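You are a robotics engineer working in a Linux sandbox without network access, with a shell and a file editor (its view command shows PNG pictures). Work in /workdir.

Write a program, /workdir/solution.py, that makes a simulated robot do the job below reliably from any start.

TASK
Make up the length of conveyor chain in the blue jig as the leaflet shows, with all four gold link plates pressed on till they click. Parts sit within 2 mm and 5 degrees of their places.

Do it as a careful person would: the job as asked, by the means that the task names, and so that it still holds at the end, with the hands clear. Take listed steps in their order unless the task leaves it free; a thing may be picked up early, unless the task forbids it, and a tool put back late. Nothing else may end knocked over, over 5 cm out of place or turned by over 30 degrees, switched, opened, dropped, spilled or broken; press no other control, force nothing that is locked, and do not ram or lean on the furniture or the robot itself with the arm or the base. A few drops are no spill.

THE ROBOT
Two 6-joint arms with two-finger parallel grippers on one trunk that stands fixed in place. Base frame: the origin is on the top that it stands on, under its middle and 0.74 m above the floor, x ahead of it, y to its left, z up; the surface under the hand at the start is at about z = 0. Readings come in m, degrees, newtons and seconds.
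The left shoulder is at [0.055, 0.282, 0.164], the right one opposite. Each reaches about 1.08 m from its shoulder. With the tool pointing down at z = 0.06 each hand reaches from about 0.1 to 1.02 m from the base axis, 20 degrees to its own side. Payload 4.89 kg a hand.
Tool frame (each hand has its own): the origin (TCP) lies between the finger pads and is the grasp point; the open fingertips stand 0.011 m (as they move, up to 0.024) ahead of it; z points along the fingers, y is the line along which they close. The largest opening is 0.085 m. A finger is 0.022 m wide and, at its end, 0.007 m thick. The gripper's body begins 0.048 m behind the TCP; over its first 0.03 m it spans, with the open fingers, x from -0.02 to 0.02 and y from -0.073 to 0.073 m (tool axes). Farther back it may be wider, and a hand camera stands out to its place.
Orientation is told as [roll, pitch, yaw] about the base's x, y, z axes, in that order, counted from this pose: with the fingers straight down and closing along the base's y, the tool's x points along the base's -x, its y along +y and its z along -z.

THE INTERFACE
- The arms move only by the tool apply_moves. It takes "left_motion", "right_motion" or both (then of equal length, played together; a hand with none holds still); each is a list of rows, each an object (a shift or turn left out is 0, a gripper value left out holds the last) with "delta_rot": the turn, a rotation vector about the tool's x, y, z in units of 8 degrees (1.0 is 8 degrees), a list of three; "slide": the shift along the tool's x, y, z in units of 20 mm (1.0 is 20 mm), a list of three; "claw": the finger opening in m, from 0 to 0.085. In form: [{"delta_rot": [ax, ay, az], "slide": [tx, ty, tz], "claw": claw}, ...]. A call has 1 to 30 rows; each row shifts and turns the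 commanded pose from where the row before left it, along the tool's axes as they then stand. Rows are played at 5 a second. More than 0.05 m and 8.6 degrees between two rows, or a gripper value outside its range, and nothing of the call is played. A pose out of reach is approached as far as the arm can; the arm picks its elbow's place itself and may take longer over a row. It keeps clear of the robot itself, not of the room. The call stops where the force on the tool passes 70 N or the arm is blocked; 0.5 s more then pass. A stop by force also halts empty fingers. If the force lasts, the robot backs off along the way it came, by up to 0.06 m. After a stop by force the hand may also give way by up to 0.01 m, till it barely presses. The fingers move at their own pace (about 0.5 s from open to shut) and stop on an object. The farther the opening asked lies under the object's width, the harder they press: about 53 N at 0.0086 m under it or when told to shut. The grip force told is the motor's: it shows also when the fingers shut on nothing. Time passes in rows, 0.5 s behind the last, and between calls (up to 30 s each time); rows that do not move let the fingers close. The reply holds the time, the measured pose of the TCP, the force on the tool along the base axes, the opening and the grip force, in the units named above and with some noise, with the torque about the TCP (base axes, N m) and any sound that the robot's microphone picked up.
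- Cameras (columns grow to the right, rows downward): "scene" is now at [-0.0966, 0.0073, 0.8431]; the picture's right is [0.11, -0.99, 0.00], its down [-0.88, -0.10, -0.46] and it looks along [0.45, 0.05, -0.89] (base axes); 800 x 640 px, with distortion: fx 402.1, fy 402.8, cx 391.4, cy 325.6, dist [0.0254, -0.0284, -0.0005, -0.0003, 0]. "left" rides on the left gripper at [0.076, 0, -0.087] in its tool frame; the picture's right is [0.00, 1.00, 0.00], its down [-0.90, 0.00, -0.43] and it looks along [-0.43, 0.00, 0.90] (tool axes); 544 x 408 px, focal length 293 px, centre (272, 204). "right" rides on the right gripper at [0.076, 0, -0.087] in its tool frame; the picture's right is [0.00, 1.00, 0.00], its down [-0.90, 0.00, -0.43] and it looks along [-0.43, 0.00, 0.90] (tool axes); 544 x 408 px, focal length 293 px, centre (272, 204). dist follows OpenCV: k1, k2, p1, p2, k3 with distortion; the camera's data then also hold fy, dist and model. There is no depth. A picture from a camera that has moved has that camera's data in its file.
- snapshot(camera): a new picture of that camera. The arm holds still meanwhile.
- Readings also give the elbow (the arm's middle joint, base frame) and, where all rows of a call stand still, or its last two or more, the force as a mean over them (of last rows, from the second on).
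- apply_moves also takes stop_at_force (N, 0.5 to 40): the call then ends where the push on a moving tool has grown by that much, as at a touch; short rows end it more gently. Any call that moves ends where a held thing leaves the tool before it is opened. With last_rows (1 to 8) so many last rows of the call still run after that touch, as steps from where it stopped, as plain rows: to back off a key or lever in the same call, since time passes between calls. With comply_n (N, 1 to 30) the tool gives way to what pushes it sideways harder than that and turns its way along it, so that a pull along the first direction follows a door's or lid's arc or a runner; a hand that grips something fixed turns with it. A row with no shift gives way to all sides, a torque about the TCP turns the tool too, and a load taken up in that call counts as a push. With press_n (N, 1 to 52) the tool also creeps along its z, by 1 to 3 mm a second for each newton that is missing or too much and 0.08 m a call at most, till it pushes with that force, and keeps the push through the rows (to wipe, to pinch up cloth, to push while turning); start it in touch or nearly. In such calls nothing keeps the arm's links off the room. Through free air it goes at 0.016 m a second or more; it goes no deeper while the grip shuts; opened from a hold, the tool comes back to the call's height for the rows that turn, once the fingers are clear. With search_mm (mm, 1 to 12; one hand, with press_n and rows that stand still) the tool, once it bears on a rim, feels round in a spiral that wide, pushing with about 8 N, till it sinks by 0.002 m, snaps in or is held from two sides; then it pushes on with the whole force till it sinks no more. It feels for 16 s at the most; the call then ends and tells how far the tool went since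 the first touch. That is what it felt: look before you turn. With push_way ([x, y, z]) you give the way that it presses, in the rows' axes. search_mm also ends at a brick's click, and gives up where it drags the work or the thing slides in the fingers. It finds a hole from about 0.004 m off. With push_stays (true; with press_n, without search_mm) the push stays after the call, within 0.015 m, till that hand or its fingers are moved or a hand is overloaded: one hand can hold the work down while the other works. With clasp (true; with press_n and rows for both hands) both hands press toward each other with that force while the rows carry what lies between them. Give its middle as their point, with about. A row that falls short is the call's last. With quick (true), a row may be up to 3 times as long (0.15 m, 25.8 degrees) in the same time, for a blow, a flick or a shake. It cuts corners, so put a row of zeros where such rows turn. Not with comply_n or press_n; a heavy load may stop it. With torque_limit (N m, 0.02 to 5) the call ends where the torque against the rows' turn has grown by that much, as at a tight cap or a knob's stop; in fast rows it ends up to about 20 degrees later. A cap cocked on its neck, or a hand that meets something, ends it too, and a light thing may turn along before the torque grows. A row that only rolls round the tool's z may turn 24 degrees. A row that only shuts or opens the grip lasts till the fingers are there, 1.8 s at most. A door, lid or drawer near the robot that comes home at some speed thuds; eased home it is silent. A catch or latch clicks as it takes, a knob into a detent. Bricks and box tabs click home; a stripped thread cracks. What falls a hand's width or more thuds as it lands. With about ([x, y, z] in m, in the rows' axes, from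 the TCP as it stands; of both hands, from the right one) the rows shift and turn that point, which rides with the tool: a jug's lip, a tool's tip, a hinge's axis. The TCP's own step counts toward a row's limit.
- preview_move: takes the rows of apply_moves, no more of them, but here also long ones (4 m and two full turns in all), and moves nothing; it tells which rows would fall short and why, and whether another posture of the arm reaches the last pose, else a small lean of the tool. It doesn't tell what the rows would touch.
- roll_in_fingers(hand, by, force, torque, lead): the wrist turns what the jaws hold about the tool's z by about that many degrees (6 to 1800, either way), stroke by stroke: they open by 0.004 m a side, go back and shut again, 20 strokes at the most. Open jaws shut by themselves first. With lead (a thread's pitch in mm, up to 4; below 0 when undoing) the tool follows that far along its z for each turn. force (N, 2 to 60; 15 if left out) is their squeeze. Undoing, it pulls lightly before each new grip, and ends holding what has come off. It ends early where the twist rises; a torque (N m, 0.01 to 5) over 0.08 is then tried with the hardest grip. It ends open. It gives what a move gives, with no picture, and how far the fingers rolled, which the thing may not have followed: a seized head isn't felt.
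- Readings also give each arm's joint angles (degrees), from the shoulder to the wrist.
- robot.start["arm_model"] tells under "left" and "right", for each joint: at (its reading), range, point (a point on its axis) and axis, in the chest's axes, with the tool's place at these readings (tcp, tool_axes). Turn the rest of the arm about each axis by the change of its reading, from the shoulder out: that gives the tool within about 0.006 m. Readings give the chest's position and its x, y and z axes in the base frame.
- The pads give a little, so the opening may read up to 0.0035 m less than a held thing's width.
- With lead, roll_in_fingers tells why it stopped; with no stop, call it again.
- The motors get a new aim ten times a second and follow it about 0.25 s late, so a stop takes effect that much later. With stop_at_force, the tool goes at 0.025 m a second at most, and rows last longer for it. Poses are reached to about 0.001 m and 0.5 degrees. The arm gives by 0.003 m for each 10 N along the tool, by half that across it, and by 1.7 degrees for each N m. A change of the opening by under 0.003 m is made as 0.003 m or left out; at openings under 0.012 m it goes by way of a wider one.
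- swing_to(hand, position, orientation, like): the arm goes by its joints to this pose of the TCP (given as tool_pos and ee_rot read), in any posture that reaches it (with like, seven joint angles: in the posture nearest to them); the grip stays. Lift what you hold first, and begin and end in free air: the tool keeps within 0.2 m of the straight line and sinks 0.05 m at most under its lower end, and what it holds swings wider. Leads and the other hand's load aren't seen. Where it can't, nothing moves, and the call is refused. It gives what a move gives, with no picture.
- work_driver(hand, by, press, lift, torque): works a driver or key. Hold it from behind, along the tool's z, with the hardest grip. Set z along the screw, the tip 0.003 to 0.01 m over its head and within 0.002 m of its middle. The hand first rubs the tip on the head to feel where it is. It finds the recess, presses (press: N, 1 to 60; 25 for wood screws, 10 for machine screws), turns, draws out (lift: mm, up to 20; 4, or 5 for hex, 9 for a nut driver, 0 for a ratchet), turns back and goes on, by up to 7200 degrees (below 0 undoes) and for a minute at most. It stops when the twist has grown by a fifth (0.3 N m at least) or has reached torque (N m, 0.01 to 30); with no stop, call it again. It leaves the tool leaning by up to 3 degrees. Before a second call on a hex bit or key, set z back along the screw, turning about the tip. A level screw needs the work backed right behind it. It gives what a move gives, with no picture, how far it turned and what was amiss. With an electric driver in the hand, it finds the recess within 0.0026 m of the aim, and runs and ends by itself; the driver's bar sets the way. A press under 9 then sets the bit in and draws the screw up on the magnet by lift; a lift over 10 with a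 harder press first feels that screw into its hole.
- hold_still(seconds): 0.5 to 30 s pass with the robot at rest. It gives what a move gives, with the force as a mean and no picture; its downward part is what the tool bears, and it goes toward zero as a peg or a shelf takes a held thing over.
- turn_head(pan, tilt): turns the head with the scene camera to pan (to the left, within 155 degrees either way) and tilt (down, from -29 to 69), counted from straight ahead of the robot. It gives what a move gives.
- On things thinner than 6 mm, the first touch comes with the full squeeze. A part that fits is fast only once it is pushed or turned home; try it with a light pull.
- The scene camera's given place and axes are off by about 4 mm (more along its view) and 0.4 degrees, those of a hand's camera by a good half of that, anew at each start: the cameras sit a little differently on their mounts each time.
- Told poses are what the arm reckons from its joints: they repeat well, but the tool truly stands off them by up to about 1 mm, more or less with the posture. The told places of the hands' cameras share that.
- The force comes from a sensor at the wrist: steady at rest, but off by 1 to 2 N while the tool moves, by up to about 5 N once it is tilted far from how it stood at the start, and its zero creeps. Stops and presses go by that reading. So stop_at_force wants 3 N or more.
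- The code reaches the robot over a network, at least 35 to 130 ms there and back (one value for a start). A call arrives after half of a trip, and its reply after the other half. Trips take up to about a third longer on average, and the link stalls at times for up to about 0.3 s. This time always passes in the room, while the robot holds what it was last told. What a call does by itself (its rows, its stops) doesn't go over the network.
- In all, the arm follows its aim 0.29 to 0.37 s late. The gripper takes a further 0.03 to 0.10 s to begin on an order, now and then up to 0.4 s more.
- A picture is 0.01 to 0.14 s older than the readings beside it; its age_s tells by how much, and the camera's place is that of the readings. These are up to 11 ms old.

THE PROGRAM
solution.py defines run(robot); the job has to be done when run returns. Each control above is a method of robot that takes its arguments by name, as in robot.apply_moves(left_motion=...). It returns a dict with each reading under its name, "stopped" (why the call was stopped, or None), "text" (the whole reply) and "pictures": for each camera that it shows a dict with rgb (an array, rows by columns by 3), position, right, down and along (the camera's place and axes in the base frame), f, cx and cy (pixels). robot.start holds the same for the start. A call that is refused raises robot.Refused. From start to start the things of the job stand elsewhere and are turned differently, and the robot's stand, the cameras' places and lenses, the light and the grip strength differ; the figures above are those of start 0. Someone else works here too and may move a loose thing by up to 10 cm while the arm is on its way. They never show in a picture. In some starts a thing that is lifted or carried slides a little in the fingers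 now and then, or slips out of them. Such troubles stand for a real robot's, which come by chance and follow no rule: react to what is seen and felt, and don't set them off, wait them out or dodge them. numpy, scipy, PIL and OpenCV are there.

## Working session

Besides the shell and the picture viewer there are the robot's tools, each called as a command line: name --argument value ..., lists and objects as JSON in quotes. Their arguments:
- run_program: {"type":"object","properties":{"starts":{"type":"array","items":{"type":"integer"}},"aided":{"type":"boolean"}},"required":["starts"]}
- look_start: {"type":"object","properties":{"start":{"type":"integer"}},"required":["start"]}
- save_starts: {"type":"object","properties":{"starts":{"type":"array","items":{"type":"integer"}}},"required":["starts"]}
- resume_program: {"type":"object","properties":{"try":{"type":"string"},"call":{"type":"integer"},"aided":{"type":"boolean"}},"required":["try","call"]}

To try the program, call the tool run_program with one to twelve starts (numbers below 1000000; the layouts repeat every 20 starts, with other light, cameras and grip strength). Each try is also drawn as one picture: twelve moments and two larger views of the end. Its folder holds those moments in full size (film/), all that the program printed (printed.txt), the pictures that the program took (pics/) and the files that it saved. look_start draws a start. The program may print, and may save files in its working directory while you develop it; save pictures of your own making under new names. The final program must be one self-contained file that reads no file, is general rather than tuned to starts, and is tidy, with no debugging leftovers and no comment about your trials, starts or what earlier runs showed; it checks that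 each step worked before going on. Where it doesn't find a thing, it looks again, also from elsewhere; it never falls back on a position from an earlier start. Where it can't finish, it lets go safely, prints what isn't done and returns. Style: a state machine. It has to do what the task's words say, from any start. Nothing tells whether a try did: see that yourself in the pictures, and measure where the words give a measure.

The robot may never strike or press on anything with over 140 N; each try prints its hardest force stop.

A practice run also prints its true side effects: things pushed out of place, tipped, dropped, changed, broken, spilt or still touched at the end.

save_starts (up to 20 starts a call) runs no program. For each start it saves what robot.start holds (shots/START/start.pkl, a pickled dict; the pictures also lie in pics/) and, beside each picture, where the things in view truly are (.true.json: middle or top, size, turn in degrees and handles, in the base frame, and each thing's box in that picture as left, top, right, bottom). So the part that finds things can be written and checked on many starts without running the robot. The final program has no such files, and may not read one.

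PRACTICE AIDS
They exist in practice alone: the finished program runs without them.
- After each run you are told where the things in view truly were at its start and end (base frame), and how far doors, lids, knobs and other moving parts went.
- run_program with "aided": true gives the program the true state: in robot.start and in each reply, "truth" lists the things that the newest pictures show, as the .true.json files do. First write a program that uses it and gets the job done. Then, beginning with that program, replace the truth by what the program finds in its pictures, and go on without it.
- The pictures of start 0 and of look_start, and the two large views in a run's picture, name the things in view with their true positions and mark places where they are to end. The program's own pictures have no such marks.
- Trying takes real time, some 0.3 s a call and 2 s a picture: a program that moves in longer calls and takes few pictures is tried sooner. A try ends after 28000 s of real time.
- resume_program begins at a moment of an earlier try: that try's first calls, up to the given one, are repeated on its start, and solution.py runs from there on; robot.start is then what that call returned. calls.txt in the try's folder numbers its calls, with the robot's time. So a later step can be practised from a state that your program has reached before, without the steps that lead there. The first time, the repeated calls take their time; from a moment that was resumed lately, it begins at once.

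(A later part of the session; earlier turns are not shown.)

```bash
cd /workdir; cat src/40_arm.py src/45_cell.py src/50_grips.py
```

```text
# ---------------------------------------------------------------------------------- arms

UPPER_ARM, FOREARM, WRIST, HAND, WRIST_OFFSET = 0.425, 0.392, 0.1, 0.242, 0.134
NEAREST_REACH = 0.255
ROLL_LIMIT = 170.0
AMPLE = 0.03
SHOULDER_BEADS = 23
AIM_STEP = np.array([1, 1, 1, 0.5, 0.5, 0.5])
UP = np.array([0.0, 0.0, 1.0])


def beads(a, b, radius, count):
    """A rod as a row of spheres (x, y, z, radius)."""
    return np.linspace((*a, radius), (*b, radius), count)


def gap_between(spheres, others):
    apart = np.linalg.norm(spheres[:, None, :3] - others[None, :, :3], axis=2)
    return (apart - spheres[:, None, 3] - others[None, :, 3]).min()


MAST = np.vstack([beads((0, 0, 0.01), (0, 0, 0.03), 0.053, 2), beads((0, 0, 0.1), (-0.18, 0, 0.7), 0.022, 24),
                  [(0, 0, 0.06, 0.042)], beads((-0.12, -0.013, 0.1), (0.06, -0.013, 0.1), 0.014, 13),
                  beads((-0.12, 0.013, 0.1), (0.06, 0.013, 0.1), 0.014, 13)])
FINGERS = np.vstack([beads((0, -0.025, -0.02), (0, 0.025, -0.02), 0.018, 3),
                     beads((0, -0.018, 0.01), (0, 0.018, 0.01), 0.014, 3)])
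GRIPPER = np.vstack([beads((0, 0, -0.245), (0, 0, -0.16), 0.043, 4), beads((0, 0, -0.14), (0, 0, -0.085), 0.039, 3),
                     beads((0, -0.05, -0.06), (0, 0.05, -0.06), 0.022, 7), [(-0.04, 0, -0.1, 0.02)],
                     beads((0.08, 0, -0.097), (0.05, 0, -0.11), 0.02, 2), FINGERS])


class Setback(Exception):
    """A step did not go as planned; the text says how."""


class Arm:
    """One arm: its kinematics with the elbow up, and the moves and pictures of its hand."""

    def __init__(self, robot, hand):
        self.robot, self.hand = robot, hand
        self.inward = -1 if hand == "left" else 1
        self.shoulder = np.add(robot.start["chest position"], robot.start["arm_model"][hand]["point"][0])
        self.reply = robot.start
        self.aim = self.pose
        self.mount = inverse(self.pose) @ View(robot.start["pictures"][hand]).pose
        self.jig = None
        self.pan = None
        self.clicked = False

    # readings

    @property
    def pose(self):
        return frame(self.reply[f"{self.hand}_tool_pos"], self.reply[f"{self.hand}_ee_rot"]) @ FINGERS_DOWN

    @property
    def opening(self):
        return self.reply[f"{self.hand}_grip_width"]

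    @property
    def squeeze(self):
        return self.reply[f"{self.hand}_gripper_force"]

    @property
    def force(self):
        return np.array(self.reply[f"{self.hand}_force"])

    def look(self, screens=()):
        """A picture from the hand's camera, placed by the tool's pose so that both share one error."""
        picture = self.robot.snapshot(camera=self.hand)["pictures"][self.hand]
        view = View(picture, [*screens, (finger_shape(self.opening), self.pose)])
        view.tool, view.pose = self.pose, self.pose @ self.mount
        view.picture = picture  # DBG
        return view

    # kinematics

    def heading(self, point):
        """The direction in which the arm points while its wrist is over this point."""
        dx, dy = point[:2] - self.shoulder[:2]
        offset = np.arcsin(min(1.0, WRIST_OFFSET / np.hypot(dx, dy)))
        return self.inward * ((np.degrees(self.inward * np.arctan2(dy, dx) - offset) + 200) % 360 - 200)

    def roll(self, pose):
        """The last joint's angle, signed so that it grows as the tool's yaw falls."""
        heading = np.radians(self.heading(carry(pose, (0, 0, -HAND))))
        level = unit(np.cross(pose[:3, 2], (-np.sin(heading), np.cos(heading), 0)))
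        return np.degrees(np.arctan2(level @ pose[:3, 1], -level @ pose[:3, 0]))

    def body(self, pose, check=True):
        """The whole arm as spheres, the gripper's last, or None where the pose is out of reach."""
        wrist = carry(pose, (0, 0, -HAND))
        heading = np.radians(self.heading(wrist))
        ahead = np.array([np.cos(heading), np.sin(heading), 0])
        left = np.cross(UP, ahead)
        inner = self.inward * left
        knuckle = wrist - WRIST * unit(np.cross(pose[:3, 2], left))
        out, rise = (knuckle - self.shoulder) @ ahead, knuckle[2] - self.shoulder[2]
        span = np.hypot(out, rise)
        cramped = near(wrist[:2], self.shoulder[:2], NEAREST_REACH)
        if check and (cramped or not 0.125 < span < UPPER_ARM + FOREARM - 0.006):
            return None
        bend = (UPPER_ARM ** 2 + span ** 2 - FOREARM ** 2) / (2 * UPPER_ARM * span)
        lift = np.arctan2(rise, out) + np.arccos(min(bend, 1.0))
        elbow = self.shoulder + UPPER_ARM * (np.cos(lift) * ahead + np.sin(lift) * UP)
        forearm_end = knuckle - 0.127 * inner
        return np.vstack([
            [(*self.shoulder[:2], 0.0, 0.095), (*self.shoulder[:2], 0.04, 0.088)],
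            beads(self.shoulder - 0.1 * UP, self.shoulder + 0.02 * UP, 0.063, 4),
            beads(self.shoulder, self.shoulder + 0.155 * inner, 0.063, 5),
            beads(self.shoulder + 0.138 * inner, elbow + 0.138 * inner, 0.054, 12),
            beads(elbow + 0.155 * inner, elbow, 0.063, 5), beads(elbow, forearm_end, 0.045, 12),
            beads(forearm_end - 0.015 * inner, knuckle, 0.045, 5),
            beads(knuckle - 0.15 * (wrist - knuckle), wrist, 0.045, 4),
            np.c_[carry(pose, GRIPPER[:, :3]), GRIPPER[:, 3]]])

    def lowest(self, pose):
        """How low the arm comes at this pose, not counting its shoulder."""
        body = self.body(pose, check=False)[SHOULDER_BEADS:]
        return (body[:, 2] - body[:, 3]).min()

    def polar(self, pose):
        """A pose as the wrist's heading and distance, the tool's height, last joint angle and lean."""
        spot = carry(pose, (0, 0, -HAND))
        lean = Rotation.align_vectors([pose[:3, 2]], [-UP])[0]
        yaw = yaw_of(lean.as_matrix().T @ (pose @ FINGERS_DOWN)[:3, :3])
        heading = self.heading(spot)
        wrist_roll = self.roll(pose)
        roll = wrist_roll + (heading - yaw - wrist_roll + 180) % 360 - 180
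        out = np.sqrt(max(np.sum((spot - self.shoulder)[:2] ** 2) - WRIST_OFFSET ** 2, 0))
        return np.r_[heading, out, pose[2, 3], roll, lean.as_rotvec(degrees=True)]

    def from_polar(self, heading, out, z, roll, *lean):
        spot = carry(frame((*self.shoulder[:2], 0), (0, 0, heading)), (out, self.inward * WRIST_OFFSET, 0))
        return at_height(frame(spot) @ twist([0, 0, 0, *lean]) @ tool_pose((0, 0, -HAND), heading - roll), z)

    def parked(self, pan):
        """A resting pose with the arm swung outward by `pan` degrees."""
        return self.from_polar(-self.inward * pan, 0.45, 0.33, 0, 0, 0, 0)

    def course(self, start, goal, corners):
        """Poses, one row apart, on arcs about the shoulder through the corners (heading, distance,
        height); the last joint and the lean change evenly on the way."""
        first, last = self.polar(start), self.polar(goal)
        corners = np.array([first[:3], *corners, last[:3]])
        legs = np.diff(corners, axis=0)
        legs[:, 0] = np.radians(legs[:, 0]) * (np.maximum(corners[1:, 1], corners[:-1, 1]) + 0.03)
        run = np.r_[0, np.cumsum(np.linalg.norm(legs, axis=1) + 1e-9)]
        turn = abs(last[3] - first[3] - last[0] + first[0]) + 1.3 * np.linalg.norm(last[4:] - first[4:])
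        count = int(max(run[-1] / 0.042, turn / 7.5)) + 1
        return [self.from_polar(*(np.interp(share * run[-1], run, axis) for axis in corners.T),
                                *(first + share * (last - first))[3:])
                for share in np.arange(1, count) / count] + [goal]

    # moves

    def play(self, rows, **options):
        self.reply = self.robot.apply_moves(**{f"{self.hand}_motion": rows}, **options)
        self.clicked |= bool(re.search(r"heard: .*(snap|click)", self.reply["text"]))
        if self.reply["stopped"]:
            self.aim = self.pose
        if "heard" in self.reply["text"] or self.reply["stopped"] and "as was asked" not in self.reply["stopped"]:  # DBG
            print("  !", self.reply["time"], re.findall(r"heard: (.*)", self.reply["text"]), (self.reply["stopped"] or "")[:150], self.pose[:3, 3] / MM, self.opening)  # DBG
        return self.reply["stopped"]

    def rows_to(self, goal, pace):
        """Rows for a straight move from the aim to the goal, which becomes the new aim."""
        step = untwist(inverse(self.aim) @ goal)
        count = int(max(np.linalg.norm(step[:3]) * MM / pace, np.linalg.norm(step[3:]) / 8.3)) + 1
        self.aim = goal
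        return [{"slide": (twist(step * -i / count)[:3, :3] @ step[:3] / count / 20).tolist(),
                 "delta_rot": (step[3:] / count / 8).tolist()} for i in range(count)]

    def move(self, *goals, pace=0.048, claw=None, settle=1, **options):
        """Move straight from goal to goal. Returns why the move was stopped, or None."""
        aim = self.aim
        rows = [row for goal in goals for row in self.rows_to(goal, pace)] + [{} for _ in range(settle)]
        if claw is not None:
            rows[0]["claw"] = float(claw)
        try:
            for first in range(0, len(rows), 30):
                if self.play(rows[first:first + 30], **options):
                    return self.reply["stopped"]
        except self.robot.Refused as refusal:
            self.aim = self.pose if first else aim
            raise Setback(str(refusal)) from None
        return None

    def go(self, *goals, within=0.003, **options):
        """A move through free air, which has to arrive."""
        stopped = self.move(*goals, **options)
        for _ in range(3):
            miss = untwist(inverse(self.pose) @ goals[-1])
            distance, angle = np.linalg.norm(miss[:3]) * MM, np.linalg.norm(miss[3:])
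            if not stopped and distance < within and angle < 1:
                return
            self.aim = self.pose
            if stopped or distance > 0.025:
                break
            stopped = self.move(goals[-1])
        raise Setback(stopped or f"the {self.hand} arm fell short")

    def lower(self, goal, heights, pace=0.005, touch=5, way=UP):
        """Feel down to each of the heights over the goal in turn; returns whether it met something.
        The motors aim in steps of 1 mm and half a degree, so errors are taken out in such steps."""
        for height in heights:
            if self.move(shifted(goal, *height * way), pace=pace, stop_at_force=touch):
                if "left the tool" in self.reply["stopped"]:
                    raise Setback("it slipped out of the fingers")
                return True
            if "out of reach" in self.reply["text"]:
                self.aim = self.pose
                raise Setback(f"the {self.hand} arm cannot get down there")
            here = frame(self.aim[:3, 3])
            error = untwist(inverse(here) @ self.pose @ inverse(self.aim) @ here) / AIM_STEP
            self.aim = here @ twist(np.trunc(error + 0.38 * np.sign(error)) * AIM_STEP) @ inverse(here) @ self.aim
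        return False

    def sink(self, z, touch):
        """Feel straight down to the height z. Each touch makes the aim take up what the tool has
        given sideways, so that the next push follows the lead of a chamfer."""
        for _ in range(6):
            before = self.pose[2, 3]
            self.lower(at_height(self.aim, z), [0], pace=0.002, touch=touch)
            if self.pose[2, 3] < z + 0.003 or before - self.pose[2, 3] < 0.0007:
                break

    def search(self):
        """Feel round for the way in, straight down."""
        self.play([{}, {}], press_n=8, search_mm=2.5, push_way=(-self.pose[2, :3]).tolist())
        self.aim = self.pose

    def drag(self, shift):
        """Slide by this shift while pressing down lightly, and give way to whatever is hit."""
        rows = [{}, {}] + self.rows_to(shifted(self.aim, *shift), 0.003)
        self.play(rows, press_n=8, comply_n=15, push_way=(-self.pose[2, :3]).tolist())
        self.aim = self.pose

    def can_follow(self, poses):
        """Ask the robot whether the hand can pass through these poses."""
        steps = [untwist(inverse(a) @ b) for a, b in zip([self.aim, *poses], poses)]
        rows = [{"slide": (step[:3] / 20).tolist(), "delta_rot": (step[3:] / 8).tolist()} for step in steps]
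        return "fall short" not in self.robot.preview_move(**{f"{self.hand}_motion": rows})["text"]

    def grip(self, opening):
        self.play([{"claw": float(opening)}, {}])

ARM_MARGIN = 0.010
ABOVE_PARTS = 0.06
LEEWAY = np.array([(1, 1), (1, -1), (-1, -1), (-1, 1)]) * 2.5 * MM


class Cell:
    """Both arms and what stands round them; plans and makes the moves through free air."""
    PARKING = (150, 165, 110)

    def __init__(self, robot):
        self.arms = [Arm(robot, "right"), Arm(robot, "left")]
        self.solids = []

    def other(self, arm):
        return self.arms[1 - self.arms.index(arm)]

    def gap_to_solids(self, spheres):
        return min((((spheres[:, :3] @ planes[:, :3].T - planes[:, 3]).max(1) - spheres[:, 3]).min()
                    for planes in self.solids), default=np.inf)

    def clearance(self, arm, pose, other_body):
        """The least gap between the arm at this pose and anything else; below zero won't do."""
        body = arm.body(pose)
        if body is None or abs(arm.roll(pose)) > ROLL_LIMIT:
            return -1.0
        return min(gap_between(body, MAST), gap_between(body, other_body) - ARM_MARGIN,
                   gap_between(body[-len(GRIPPER):], body[:SHOULDER_BEADS]), self.gap_to_solids(body))

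    def room_for(self, arm, poses):
        """The clearance at these poses and the parking pan of the other arm that gives it."""
        other, best = self.other(arm), (-1.0, None)
        for pan in sorted(self.PARKING, key=lambda pan: pan != other.pan):
            other_body = other.body(other.parked(pan))
            gap = min(min(self.clearance(arm, pose, other_body) for pose in poses), AMPLE)
            if gap > best[0] + 0.002:
                best = gap, pan
            if gap == AMPLE:
                break
        return best

    def crowding(self, arm, poses):
        """A cost that grows as the room at these poses runs out; infinite where there is none."""
        gap = self.room_for(arm, poses)[0]
        return np.inf if gap < 0 else 5 * (1 - gap / AMPLE) ** 3

    def effort(self, arm, poses):
        """A cost for going to these poses, which favours room, the arm in use and a small turn."""
        turn = abs(arm.roll(poses[0]) - arm.roll(arm.aim))
        return self.crowding(arm, poses) + 0.6 * (arm.pan is not None) + turn / 600 + (arm.roll(poses[0]) / 250) ** 4

    def spheres(self):
        """The whole robot as it stands, a little enlarged."""
        return np.vstack([MAST] + [arm.body(arm.pose, check=False) for arm in self.arms]) + (0, 0, 0, 0.01)

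    def routes(self, arm, goal):
        """Courses to the goal: those that keep clear, shortest first, then the one that comes nearest to it."""
        other = self.other(arm)
        other_body = other.body(other.aim, check=False)
        (heading0, out0, z0), (heading1, out1, z1) = arm.polar(arm.aim)[:3], arm.polar(goal)[:3]
        levels = sorted({max(z, min(z0, z1)) for z in (0, 0.2, 0.33)} | {max(z0, z1)})
        plans = [[]] + [[(heading0, out0, max(z, z0)), (heading1, out1, max(z, z1))] for z in levels]
        for z in levels:
            for out in (0.28, 0.36, 0.46):
                plans.append([((heading0 + heading1) / 2, out, z)])
                plans.append([(heading0, out, max(z, z0)), (heading1, out, max(z, z1))])
            plans += [[(heading0, out1, z)], [(heading1, out0, z)]]
            plans += [[tuple(arm.polar(tool_pose((0.3, y, z)))[:3])] for y in (-0.15, 0.0, 0.15)]
        ends = min(max(self.clearance(arm, arm.aim, other_body), 0), self.clearance(arm, goal, other_body))
        low = min(arm.lowest(arm.aim), arm.lowest(goal), ABOVE_PARTS) - 0.004
        wanted, best = min(AMPLE, 0.8 * ends), (-0.01, None)
        for poses in sorted((arm.course(arm.aim, goal, plan) for plan in plans), key=len):
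            if min(map(arm.lowest, poses)) > low:
                gap = min(self.clearance(arm, pose, other_body) for pose in poses)
                if gap >= wanted:
                    yield poses
                elif gap > best[0]:
                    best = gap, poses
        if best[1] is not None:
            yield best[1]

    def follow(self, arm, goal, then=(), **options):
        """Take the first route that the robot agrees to, with leeway for `then`; False where there is none."""
        sways = [shifted(pose, *sway) for last in then for pose in (goal, last) for sway in LEEWAY]
        for poses in islice(self.routes(arm, goal), 4):
            if arm.can_follow([*poses[::-len(poses) // 20][::-1], *sways]):
                arm.pan = None
                arm.go(*poses, **options)
                return True
        return False

    def park(self, arm, pan=PARKING[0]):
        if arm.pan != pan:
            if not self.follow(arm, arm.parked(pan), within=0.008):
                arm.pan = None
                arm.go(shifted(arm.aim, dz=0.04), within=0.008)
                raise Setback(f"there is no free way for the {arm.hand} arm")
            arm.pan = pan

    def park_both(self):
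        for arm in sorted(self.arms, key=lambda arm: arm.pan is not None):
            self.park(arm)

    def travel(self, arm, goal, then=(), **options):
        """Bring the hand to the goal, with the other arm parked so as to leave room for `then` too.
        Returns False, with this arm unmoved, where there is no room."""
        gap, pan = self.room_for(arm, [goal, *then])
        if gap < 0:
            return False
        self.park(self.other(arm), pan)
        return self.follow(arm, goal, then, **options)

# ---------------------------------------------------------------------------------- grips and seats

HOVER = 0.085
CARRY = 0.064


@dataclass(eq=False)
class Grip:
    """A way to hold a part: the tool's pose in the part's frame, and the width between the pads."""
    hold: np.ndarray
    width: float
    cost: float

    def finger_points(self, part, play):
        """Points that fill the room which the fingers need to close on the part from `play` wider."""
        ends = [(x, y, 0) for x in np.linspace(-0.011, 0.011, 6) for y in np.linspace(0.001, 0.007 + play / 2, 4)]
        flanks = [(x, y, -back) for x in (-0.011, 0, 0.011) for y in (0.002, 0.008, 0.013 + play / 2)
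                  for back in (0.008, 0.016, 0.024, 0.032)]
        finger = np.array(ends + flanks) + (0, self.width / 2, fingertip_reach(self.width))
        return carry(part @ self.hold, np.vstack([finger, finger * (1, -1, 1)]))

    def lowest_knuckle(self, part):
        """How low the gripper comes, not counting its fingers."""
        body = GRIPPER[:-len(FINGERS)]
        return (carry(part @ self.hold, body[:, :3])[:, 2] - body[:, 3]).min()

    def admits(self, shape):
        """Whether the rest of the part keeps out of the way of the pads and of the knuckles behind them."""
        x, y, z = carry(inverse(self.hold), shape.sharp[:, :3]).T
        back = fingertip_reach(self.width) - z
        on_pads = (np.abs(x) < 0.011) & (back > 0) & (np.abs(y) > self.width / 2 + 0.0015)
        return not (on_pads | (np.abs(x) < 0.022) & (back > 0.042)).any()

    def repeats(self, part, grasp):
        """Whether the fingertips would come to much the same places as at that pose of the tool."""
        own, tip = part @ self.hold, (0, 0, fingertip_reach(self.width))
        return near(carry(own, tip), carry(grasp, tip), 0.009) and abs(own[:3, 1] @ grasp[:3, 1]) > 0.94


def grips(turn, width, point, depth, leans=(0,), cost=0.0, corner=False):
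    """Grips (all mm) that close across the part or, with turn 90, along it. The part's `point` lies
    `depth` behind the fingertips' middle, or behind their lower corner, and the tool leans about
    the closing line."""
    back = frame((0, 0, depth * MM - fingertip_reach(width * MM)))
    point, aside = np.multiply(point, MM), -0.011 * corner
    return [Grip(frame(point, (0, lean, turn)) @ tool_pose((aside * np.sign(lean), 0, 0), flip) @ back,
                 width * MM, cost + abs(lean) / 30) for lean in leans for flip in (0, 180)]


LEANS = (-20, 20, -35, 35)
BY_THE_PINS = grips(90, 41.3, (0, 0, 30), 10) + grips(90, 41.3, (0, 0, 30), 10, LEANS, 2)
PLACING_GRIPS = {"carrier link": BY_THE_PINS, "pin link": BY_THE_PINS,
                 "roller link": grips(0, 23, (0, 0, 26), 23.5) + grips(0, 23, (0, 0, 26), 8, (0, *LEANS), 2),
                 "link plate": grips(0, 23, (0, 0, 2), 1.7)}
PRESSING_HOLD = frame((0, 0, PLATE_THICK + fingertip_reach(0.012))) @ FINGERS_DOWN

ALL_ROUND, FROM_THE_PINS, FROM_ABOVE = range(-180, 180, 8), range(-112, 113, 8), range(-63, 64, 9)
UPRIGHT_OR_ASLANT = [lean for lean in FROM_ABOVE if not 0 < abs(lean) < 27]
TURNING_PIN_LINKS = [*grips(90, 41.3, (0, 0, 20), 5, FROM_THE_PINS), *grips(90, 41.3, (0, 0, 20), -1, FROM_THE_PINS),
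                     *grips(90, 56.75, (0, 0, 2), 4, ALL_ROUND),
                     *(grip for x in (-15.875, 15.875) for grip in grips(0, 9.5, (x, 0, 26), 6, FROM_THE_PINS))]
BY_THE_FACES = [replace(grip, hold=frame((0, 0, ROLLER_HEIGHT / 2), (90, 0, 0)) @ grip.hold)
                for grip in grips(0, ROLLER_HEIGHT / MM, (0, 0, 0), 3, ALL_ROUND)]
TURNING_GRIPS = {
    "carrier link": TURNING_PIN_LINKS, "pin link": TURNING_PIN_LINKS,
    "roller link": [*(grip for z in (2.25, 26.3) for grip in grips(90, 56.75, (0, 0, z), 4, ALL_ROUND)),
                    *(grip for x in (-15.875, 0, 15.875) for grip in grips(0, 25, (x, 0, 26), 6, FROM_ABOVE)),
                    *BY_THE_FACES],
    "link plate": [*(grip for turn, width in ((90, 56.75), (70, 54.8), (110, 54.8))
                     for grip in grips(turn, width, (0, 0, 0.3), 0)),
                   *grips(90, 56.75, (0, 0, 2), 4, range(-88, 89, 8)),
                   *(grip for x in (-15.875, 0, 15.875)
                     for grip in grips(0, 25, (x, 0, 0.3), 0, UPRIGHT_OR_ASLANT, corner=True))]}


def resting(kind, up):
    """The pose in which a part rests on a level top when this direction of its own points up."""
    pose = np.eye(4)
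    pose[:3, :3] = Rotation.align_vectors([UP], [up])[0].as_matrix()
    points = carry(pose, TUMBLED_SHAPES[kind].sharp[:, :3])
    return shifted(pose, *-(points.min(0) + points.max(0))[:2] / 2, -points[:, 2].min())


ON_ITS_SIDE = (0, 0.977, -0.215)
TUMBLES = {"carrier link": [ON_ITS_SIDE, (0.974, -0.073, -0.215), (-0.974, -0.073, -0.215),
                            (0, -0.55, -0.835), (0, 0, -1)],
           "pin link": [ON_ITS_SIDE, (0, 0, -1)], "roller link": [(0, 1, 0)], "link plate": []}


@dataclass(eq=False)
class Seat:
    """Where one part belongs in the jig; `trodden` lists the poses in which that part has been found."""
    kind: str
    number: int
    pitches: int
    z: float
    filled: bool = False
    setbacks: int = 0
    trodden: list = field(default_factory=list)

    def __str__(self):
        return f"{self.kind} {self.number}"

    def pose(self, jig):
        return jig @ frame((self.pitches * PITCH, 0, self.z))

    def poses(self, jig):
        """The seat's pose either way round, except for a carrier link, whose fork has one way."""
        return [self.pose(jig)] + [self.pose(jig) @ HALF_TURN] * (self.kind != "carrier link")

    def holds(self, part, jig):
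        """Whether a part at this pose is in the seat; a link plate may still wait to be pressed on."""
        limits = (1.8, 1.8, 6, 10, 10, 4) if self.kind == "link plate" else (1.8, 1.8, 1.8, 4, 4, 4)
        return any((np.abs(untwist(inverse(pose) @ part)) < limits).all() for pose in self.poses(jig))


def seats_in_order():
    layers = (("carrier link", (-3, 1), JIG_TOP), ("pin link", (-1, 3), JIG_TOP),
              ("roller link", (-4, -2, 0, 2, 4), JIG_TOP + PLATE_THICK),
              ("link plate", (-3, -1, 1, 3), JIG_TOP + PLATE_THICK + ROLLER_HEIGHT))
    return [Seat(kind, number, pitches, z) for kind, places, z in layers for number, pitches in enumerate(places, 1)]
```

```bash
cd /workdir; cat src/60_measure.py src/65_plans.py
```

```text
# ---------------------------------------------------------------------------------- measuring

CLEAR, SURE, FAIR, FAINT = 0.72, 0.62, 0.52, 0.42


def best_of(fits):
    return max(fits, key=lambda fit: fit.score, default=Fit(np.eye(4), 0.0, 0))


def jolts(steps, sizes):
    """Small changes of pose: each of the six steps (mm and degrees) by itself, at these sizes either way."""
    return [twist(sign * size * step) for step in np.diag(steps) if step.any() for size in sizes for sign in (-1, 1)]


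def shaken(fit, refit, shakes):
    """Shake a fit out of a false match, for as long as fitting anew from close by improves it."""
    while True:
        better = best_of([fit, *(refit(fit.pose @ shake) for shake in shakes)])
        if better.score < fit.score + 0.02:
            return better
        fit = better


def find_jig(table):
    return best_of(table.view.fit(JIG, guess, (10, 10, 0.5, 0.2, 0.2, 3)) for guess in table.jig_guesses())


def find_plate_rest(table, jig):
    guesses = (table.oblong(patch, 0.003)[0] for patch in table.rest_patches(jig))
    return best_of(table.view.fit(PLATE_REST, guess @ twist((dx, dy, 0, 0, 0, 0)), (10, 10, 0.5, 0.2, 0.2, 5))
                   for guess in guesses for dx, dy in product((-10, 0, 10), (-6, 0, 6)))


def sight_jig(view, guess):
    """The jig's pose in one close view, for a camera whose mount is known only roughly."""
    def refit(pose):
        return view.fit(JIG, pose, (5, 5, 5, 2, 2, 2))

    starts = [guess @ twist((0, 0, dz, 0, 0, turn)) for dz in (0, -3, 3) for turn in (0, -1, 1)]
    fit = best_of(refit(pose) for start in starts for pose in sweep([view], JIG, [start], 0.02, 1))
    return shaken(fit, refit, jolts((2, 0, 0, 0, 0, 0), (1, 2, 3)) + jolts((0, 2, 3, 1.5, 1, 1), (1,)))


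def agree(sightings, mount, jig):
    """The camera's mount and the jig's pose that suit all sightings (view, fit) best, and the pixels
    by which these still differ."""
    level = frame((*jig[:2, 3], 0), (0, 0, yaw_of(jig)))
    points = [view.outline(JIG, fit.pose)[0] for view, fit in sightings]
    pixels = [view.project(carry(fit.pose, own)) for (view, fit), own in zip(sightings, points)]

    def misfit(step):
        misses = [0.15 * step / (3, 3, 3, 0.4, 0.4, 0.4, 50, 50, 1, 0.2, 0.2, 10)]
        for (view, _), own, seen in zip(sightings, points, pixels):
            view.pose = view.tool @ mount @ twist(step[:6])
            misses.append((view.project(carry(level @ twist(step[6:]), own)) - seen).ravel() / len(own) ** 0.5)
        return np.concatenate(misses)

    step = least_squares(misfit, np.zeros(12), diff_step=1e-4, x_scale=1.0).x
    return mount @ twist(step[:6]), level @ twist(step[6:]), np.linalg.norm(misfit(step)) / len(sightings) ** 0.5


def calibrate(cell, arm, jig):
    """Look at the jig from all round, and solve for its pose and for where the camera truly sits."""
    stations = [jig @ frame((along, 0, HOVER), (0, lean, 90 + turn)) @ FINGERS_DOWN
                for along, turn, lean in ((0, 0, 0), (0, 0, -30), (0.1, 90, 0), (-0.1, -90, 0), (0, 180, 0))]
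    sightings = []
    for station in sorted(stations, key=lambda pose: -arm.inward * arm.roll(pose)):
        if cell.travel(arm, station, claw=0.085):
            view = arm.look()
            sightings.append((view, sight_jig(view, jig)))
    for _ in range(3):
        least = max(SURE, best_of(fit for _, fit in sightings).score - 0.11)
        clear = [(view, fit) for view, fit in sightings if fit.score > least]
        if len(clear) < 3:
            raise Setback(f"the {arm.hand} camera did not get a clear sight of the jig")
        mount, jig, discord = agree(clear, arm.mount, jig)
        print("calib", arm.hand, untwist(inverse(arm.mount) @ mount), jig[:3, 3] / MM, f"{yaw_of(jig):.2f} {discord:.2f}", np.array([fit.score for _, fit in sightings]))  # DBG
        for view, _ in sightings:
            view.pose = view.tool @ mount
        sightings = [(view, view.fit(JIG, jig, (2, 2, 2, 1, 1, 1))) for view, _ in sightings]
    for view, fit in sightings:  # DBG
        dbg("jig", view, JIG, fit, jig)  # DBG
    if discord > 1:
        raise Setback(f"the {arm.hand} camera's sights of the jig do not agree")
    arm.mount, arm.jig = mount, jig


LYING_FLAT = (3, 3, 0.5, 0.2, 0.2, 6)
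LYING_ANYHOW = (8, 8, 8, 15, 15, 15)
ATTITUDES = {"carrier link": 3000, "pin link": 2000, "link plate": 1000}


def shape_of(kind, pose):
    return (SHAPES if tilt_of(pose) < 20 else TUMBLED_SHAPES)[kind]


def facing(kind, pose, way=UP):
    """Of the poses in which a part looks the same, the one with its top most nearly this way."""
    if kind in THICKNESS and pose[:3, 2] @ way < 0:
        pose = pose @ frame((0, 0, THICKNESS[kind]), (180, 0, 0))
    return pose @ HALF_TURN if kind != "carrier link" and pose[2, 1] < -0.1 else pose


def weighed(view, kind, fit, floor):
    """The fit, marked down as far as the part would be out of sight. It is void where it would be
    sunk in the table, a carrier link without its fork, or an upright roller link that is seen through."""
    shape, eye = shape_of(kind, fit.pose), carry(inverse(fit.pose), view.eye)
    exposed = fit.count / max(np.sum(~shape.hides(shape.edges(eye)[0], eye)), 1)
    sunk = carry(fit.pose, TUMBLED_SHAPES[kind].sharp[:, :3])[:, 2].min() < floor - 0.004
    forkless = kind == "carrier link" and view.judge(shape_of("pin link", fit.pose), fit.pose).score > fit.score + 0.17
    hollow = kind == "roller link" and tilt_of(fit.pose) < 8 and view.sees_through(shape, fit.pose)
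    return Fit(fit.pose, 0.0 if sunk or forkless or hollow else fit.score * min(exposed / 0.7, 1.0), fit.count)


def find_flat(view, kind, lead, floor):
    """The best fit of a part that stands upright on the table, or of a link plate on its rest."""
    turns = range(0, 360 if kind == "carrier link" else 180, 6)
    levels = (REST_TOP, 0) if kind == "link plate" else (0,)
    guesses = [frame((*lead.spot, floor + level), (0, 0, turn)) for level in levels for turn in turns]
    return best_of(weighed(view, kind, view.fit(SHAPES[kind], guess, LYING_FLAT), floor)
                   for guess in sweep([view], SHAPES[kind], guesses, lead.radius, 6))


def borne_out(views, kind, guess, floor):
    """Fit one pose to all views; the view that likes it least gives the score."""
    guess = facing(kind, guess)
    pose = views[0].fit(shape_of(kind, guess), guess, LYING_ANYHOW, reaches=(6, 4, 3, 2, 1.5), also=views[1:]).pose
    if any(view.off_colour(SHAPES[kind], pose) for view in views):
        return Fit(pose, 0.0, 0)
    fits = [view.fit(shape_of(kind, pose), pose, (0.3, 0.3, 0.1, 0.1, 0.1, 0.1), reaches=(1.5,)) for view in views]
    score = min(weighed(view, kind, fit, floor).score for view, fit in zip(views, fits))
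    return Fit(facing(kind, pose), score, sum(fit.count for fit in fits))


def tumbled_guesses(views, kind, lead, floor, levels):
    """Batches of poses in which a part may lie: first at rest on the table, then at rest on the jig
    or the plate rest, then in any attitude with its lowest point near one of the levels. A black part
    has the rest's colour, so it is tried by its edges alone; the others are closed in on by chance."""
    shape, chance = TUMBLED_SHAPES[kind], np.random.default_rng()
    middle, tinted = shape.core.mean(0), shape.colour != "black"

    def laid(level, up, turns):
        rest = resting(kind, up)
        return [frame((0, 0, floor + max(level, 0)), (0, 0, turn)) @ rest for turn in turns]

    def varied(pose, spread):
        return pose @ frame(middle) @ twist(spread * chance.normal(0, (0.4, 0.4, 0.4, 1, 1, 1))) @ frame(-middle)

    def likely(poses, keep, some_views=views):
        poses = [shifted(pose, *(lead.spot - carry(pose, middle)[:2])) for pose in poses]
        return sweep(some_views, shape, poses, lead.radius, keep, 2 * MM, tinted)

    for level, up in product((0, REST_TOP), [UP, *TUMBLES[kind]]):
        yield likely(laid(level, up, range(0, 360, 5)), 8)
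    for level in levels:
        if tinted:
            poses = [pose for up in unit(chance.normal(size=(ATTITUDES[kind], 3)))
                     for pose in laid(level + chance.uniform(-0.008, 0.008), up, [chance.uniform(0, 360)])]
            for spread in (8, 4):
                poses = [varied(pose, spread) for pose in likely(poses, 16) for _ in range(30)]
            yield likely(poses, 12)
        else:
            poses = [pose for roll, pitch in product((0, 30, 60, 90), (0, -24, 24, -55, 55))
                     for pose in laid(level, frame(rpy=(roll, pitch, 0))[2, :3], range(0, 360, 12))]
            yield from (likely(poses, 16, some_views) for some_views in (views, views[:1], views[1:]))


def find_anyhow(views, kind, lead, floor, levels, hunches, taken):
    """The best fit of a part that lies near the lead in any way at all, but not in a seat that is `taken`.
    A plate fits as well with its pins hidden behind it, so the side that explains more edges is taken."""
    def refit(pose):
        fit = borne_out(views, kind, pose, floor)
        return replace(fit, score=0.0) if any(near(fit.pose[:3, 3], seat[:3, 3], 0.003) for seat in taken) else fit

    best, tried = best_of([]), []
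    for guesses in chain(([hunch] for hunch in hunches), tumbled_guesses(views, kind, lead, floor, levels)):
        fit = best_of(map(refit, guesses))
        if fit.score > 0.38 and not any(alike(fit.pose, pose, 0.002, 4) for pose in tried):
            tried.append(fit.pose)
            fit = shaken(fit, refit, jolts((5, 5, 5, 8, 8, 8), (1, 2)))
        best = best_of([best, fit])
        if best.score > CLEAR:
            break
    if SHAPES[kind].colour != "steel":
        return best
    pins_reversed = refit(best.pose @ frame((0, 0, PLATE_THICK), (0, 180, 0)))
    return max(best, pins_reversed, key=lambda fit: (fit.score - 0.4) * fit.count)


def find_in_hand(view, kind, grip, held):
    """How a part sits in the fingers; it may have slid or swung between the pads."""
    pads = view.tool @ frame((0, 0, fingertip_reach(grip.width) - 0.008))
    shape, slack = SHAPES[kind], (2, 0.5, 2, 0.5, 4, 2)
    fit = view.fit(shape, view.tool @ held, slack, pads)
    if fit.score < 0.7:
        slides = [pads @ twist((dx, 0, dz, 0, swing, 0)) @ inverse(pads) @ view.tool @ held
                  for dx, dz, swing in product((-6, -3, 0, 3, 6), (-3, 0, 3, 6, 9), (-16, -8, 0, 8, 16))]
        rough = sorted((view.fit(shape, guess, slack, pads, (4,)) for guess in slides), key=lambda fit: -fit.score)
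        fit = best_of([fit] + [view.fit(shape, guess.pose, slack, pads) for guess in rough[:6]])
    return fit

# ---------------------------------------------------------------------------------- planning a pick

SWING_HEIGHT = 0.14
PLACING_PLAY, TURNING_PLAY = 0.008, 0.011
LINK_MARGIN = 0.045
DETOUR = 20
UNHINDERED = 0.2
DRAG = 0.03


@dataclass(eq=False)
class Plan:
    """Which arm takes a part by which grip; `landing` is where it is set down, if not in the jig.
    With `drag`, it is only drawn that far under the shut fingertips."""
    cost: float
    arm: Arm
    grip: Grip
    landing: np.ndarray = None
    drag: np.ndarray = None

    @property
    def opening(self):
        """The opening that lets the fingers pass the part."""
        return self.grip.width + (PLACING_PLAY if self.landing is None else TURNING_PLAY)


def way_up(grasp):
    """The steepest way that keeps a part midway between the fingers, per unit of height."""
    way = UP - grasp[2, 1] * grasp[:3, 1]
    return way / max(way[2], 0.3)


def over(arm, grasp):
    """The pose from which a part is looked at for the last time and the fingers go down."""
    rise = max(0.06 if tilt_of(grasp) < 160 else 0.035, HOVER - grasp[2, 3], ABOVE_PARTS - arm.lowest(grasp))
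    return shifted(grasp, *rise * way_up(grasp))


def headroom(arm, pose, clutter):
    """The gap that the arm, but for its fingers, keeps from the table and from what lies on it."""
    body = arm.body(pose, check=False)[SHOULDER_BEADS:-len(FINGERS)]
    body[:len(FINGERS) - len(GRIPPER), 3] += LINK_MARGIN
    return min((body[:, 2] - body[:, 3]).min(), gap_between(body, clutter))


def landings(cell, arm, start, hold, rest, spots, clutter):
    """The poses on the free spots in which a held part can be set down, nearest first."""
    poses = [frame((*spot, arm.jig[2, 3]), (0, 0, turn)) @ rest for spot in spots for turn in range(0, 360, 45)]
    poses.sort(key=lambda pose: np.linalg.norm(untwist(inverse(start) @ pose @ hold) * (1, 1, 1, 3, 3, 3)))
    for pose in poses:
        tool, raised = pose @ hold, at_height(pose @ hold, SWING_HEIGHT)
        if headroom(arm, tool, clutter) > 0.004 and cell.crowding(arm, [tool, raised]) < UNHINDERED:
            yield pose


@dataclass(eq=False)
class Planner:
    """The ways to take one part as it lies, leaving out the grasps that have failed before."""
    cell: Cell
    table: TableMap
    assembly: Group
    jig: np.ndarray
    plate_rest: np.ndarray
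    seat: Seat
    part: np.ndarray
    wrong_way_up: bool
    fumbles: list

    def __post_init__(self):
        self.kind, self.up = self.seat.kind, self.part[2, :3]
        self.clutter = self.table.clutter(self.part[:2, 3])
        self.prospects = {}

    def plans(self):
        """Straight to the seat, or else a step toward that, or else just out into the open."""
        steady = max([UP, *TUMBLES[self.kind]], key=lambda up: up @ self.up)
        detours = [(2 * DETOUR, resting(self.kind, steady)), (3 * DETOUR, resting(self.kind, self.up))]
        return chain(self.placing(), islice(self.turning(self.steps() + detours), 16), islice(self.dragging(), 4))

    def steps(self):
        """The rests (cost, pose) that are a step forward: upright or, where one swing won't do for that,
        on its side. A link plate that lies flat the wrong way up is swung past the upright, to tip over."""
        if self.wrong_way_up:
            flat = self.part[2, 3] < 0.004 and tilt_of(self.part) < 5
            return [((140 - tilt) / 6, resting(self.kind, frame(rpy=(0, tilt, turn))[:3, 2]))
                    for tilt in range(106, 137, 5) for turn in range(0, 360, 90) if flat]
        sides = [side for side in TUMBLES[self.kind][:1] if side @ self.up < 0.8]
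        return [(0, resting(self.kind, UP))] + [(DETOUR, resting(self.kind, side)) for side in sides]

    def leads_on(self, landing):
        """Whether this landing is a new one, from which a step forward is easily made."""
        if any(alike(landing, pose, 0.06, 30) for pose in self.seat.trodden):
            return False
        key = landing.tobytes()
        if key not in self.prospects:
            after = replace(self, part=landing, fumbles=[])
            self.prospects[key] = any(after.turning(after.steps(), [(0, UNHINDERED)]))
        return self.prospects[key]

    def usable(self, grip, play):
        """Whether the fingers get past the table, the jig and what is in it."""
        if any(grip.repeats(self.part, grasp) for grasp in self.fumbles):
            return False
        points = carry(inverse(self.jig), grip.finger_points(self.part, play))
        return (points[:, 2] - np.maximum(self.assembly.heights(points), 0)).min() > -0.0015

    def hindrance(self, grip, play):
        """A cost for fingers that would come down on the plate rest, whose place is known less well."""
        return 30 * PLATE_REST.contains(carry(inverse(self.plate_rest), grip.finger_points(self.part, play))).mean()

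    def placing(self):
        """Ways to take an upright part straight to its seat."""
        plans = []
        for grip, arm in product(PLACING_GRIPS[self.kind], self.cell.arms):
            grasp = self.part @ grip.hold
            if (tilt_of(self.part) < 35 and not self.wrong_way_up
                    and self.usable(grip, PLACING_PLAY) and self.hindrance(grip, PLACING_PLAY) < 1):
                cost = grip.cost + self.cell.effort(arm, [over(arm, grasp), grasp, shifted(grasp, dz=CARRY)])
                cost += min(self.cell.crowding(arm, [pose @ grip.hold]) for pose in self.seat.poses(arm.jig))
                plans.append(Plan(cost + 3 * (headroom(arm, grasp, self.clutter) < 0.002), arm, grip))
        return sorted((plan for plan in plans if plan.cost < np.inf), key=lambda plan: plan.cost)

    def swings(self, rests):
        """The grips that suit both the part as it lies and one of the rests, as (cost, grip, rest)."""
        part, floor = self.part, self.jig[2, 3]
        most_drop = 0.012 if self.kind == "link plate" else 0.002
        for grip in TURNING_GRIPS[self.kind]:
            if (grip.lowest_knuckle(part) > floor + 0.004 and tilt_of(part @ grip.hold) > 110
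                    and grip.admits(TUMBLED_SHAPES[self.kind]) and self.usable(grip, TURNING_PLAY)):
                pinch = max(floor + 0.002 - grip.finger_points(part, TURNING_PLAY)[:, 2].min(), 0)
                own = self.hindrance(grip, TURNING_PLAY) + 0.5 * (grip.width > 0.05) + 200 * pinch
                for cost, rest in rests:
                    lean = 180 - min(tilt_of(part @ grip.hold), tilt_of(rest @ grip.hold))
                    drop = max(-grip.finger_points(rest, TURNING_PLAY)[:, 2].min(), 0)
                    if lean < 78 and grip.lowest_knuckle(rest) > 0.004 and drop < most_drop:
                        yield cost + own + lean / 20 + 200 * drop, grip, rest

    def turning(self, rests, crowdings=((0, 2), (2, np.inf))):
        """Ways to take the part and set it down in the open in one of the rests: the hand leans one
        way to take it and the other way to set it down."""
        swings, spots = sorted(self.swings(rests), key=lambda swing: swing[0]), self.table.free_spots
        for (least, most), (cost, grip, rest), arm in product(crowdings, swings, self.cell.arms):
            grasp = self.part @ grip.hold
            if (headroom(arm, grasp, self.clutter) > 0.004
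                    and least <= self.cell.crowding(arm, [over(arm, grasp), grasp]) < most):
                for landing in landings(self.cell, arm, grasp, grip.hold, rest, spots, self.clutter):
                    if cost < DETOUR or self.leads_on(landing):
                        yield Plan(cost, arm, grip, landing)
                        break

    def dragging(self):
        """Ways to draw a part away from the chain or the jig, where it lies too tight for any grip."""
        points = carry(inverse(self.jig) @ self.part, TUMBLED_SHAPES[self.kind].sharp[:, :3])
        x, y, _ = (points.min(0) + points.max(0)) / 2
        away = np.array([x - np.clip(x, -0.16, 0.16), y])
        if not 0.016 < np.linalg.norm(away) < 0.11:
            return
        top = self.jig @ frame((x, y, points[:, 2].max()), (0, 0, np.degrees(np.arctan2(*away[::-1]))))
        for lean, outward, turn, arm in product((0, 20, 35), (0, 0.005), (90, 270, 0, 180), self.cell.arms):
            touch = top @ frame((outward, 0, 0), (0, lean, 0)) @ tool_pose((0, 0, fingertip_reach(0)), turn)
            grip, drag = Grip(inverse(self.part) @ touch, 0, 0), DRAG * top[:3, 0]
            stations = [over(arm, touch), touch, shifted(touch, *drag)]
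            if self.usable(grip, 0.004) and self.cell.crowding(arm, stations) < 2:
                yield Plan(4 * DETOUR, arm, grip, drag=drag)
```

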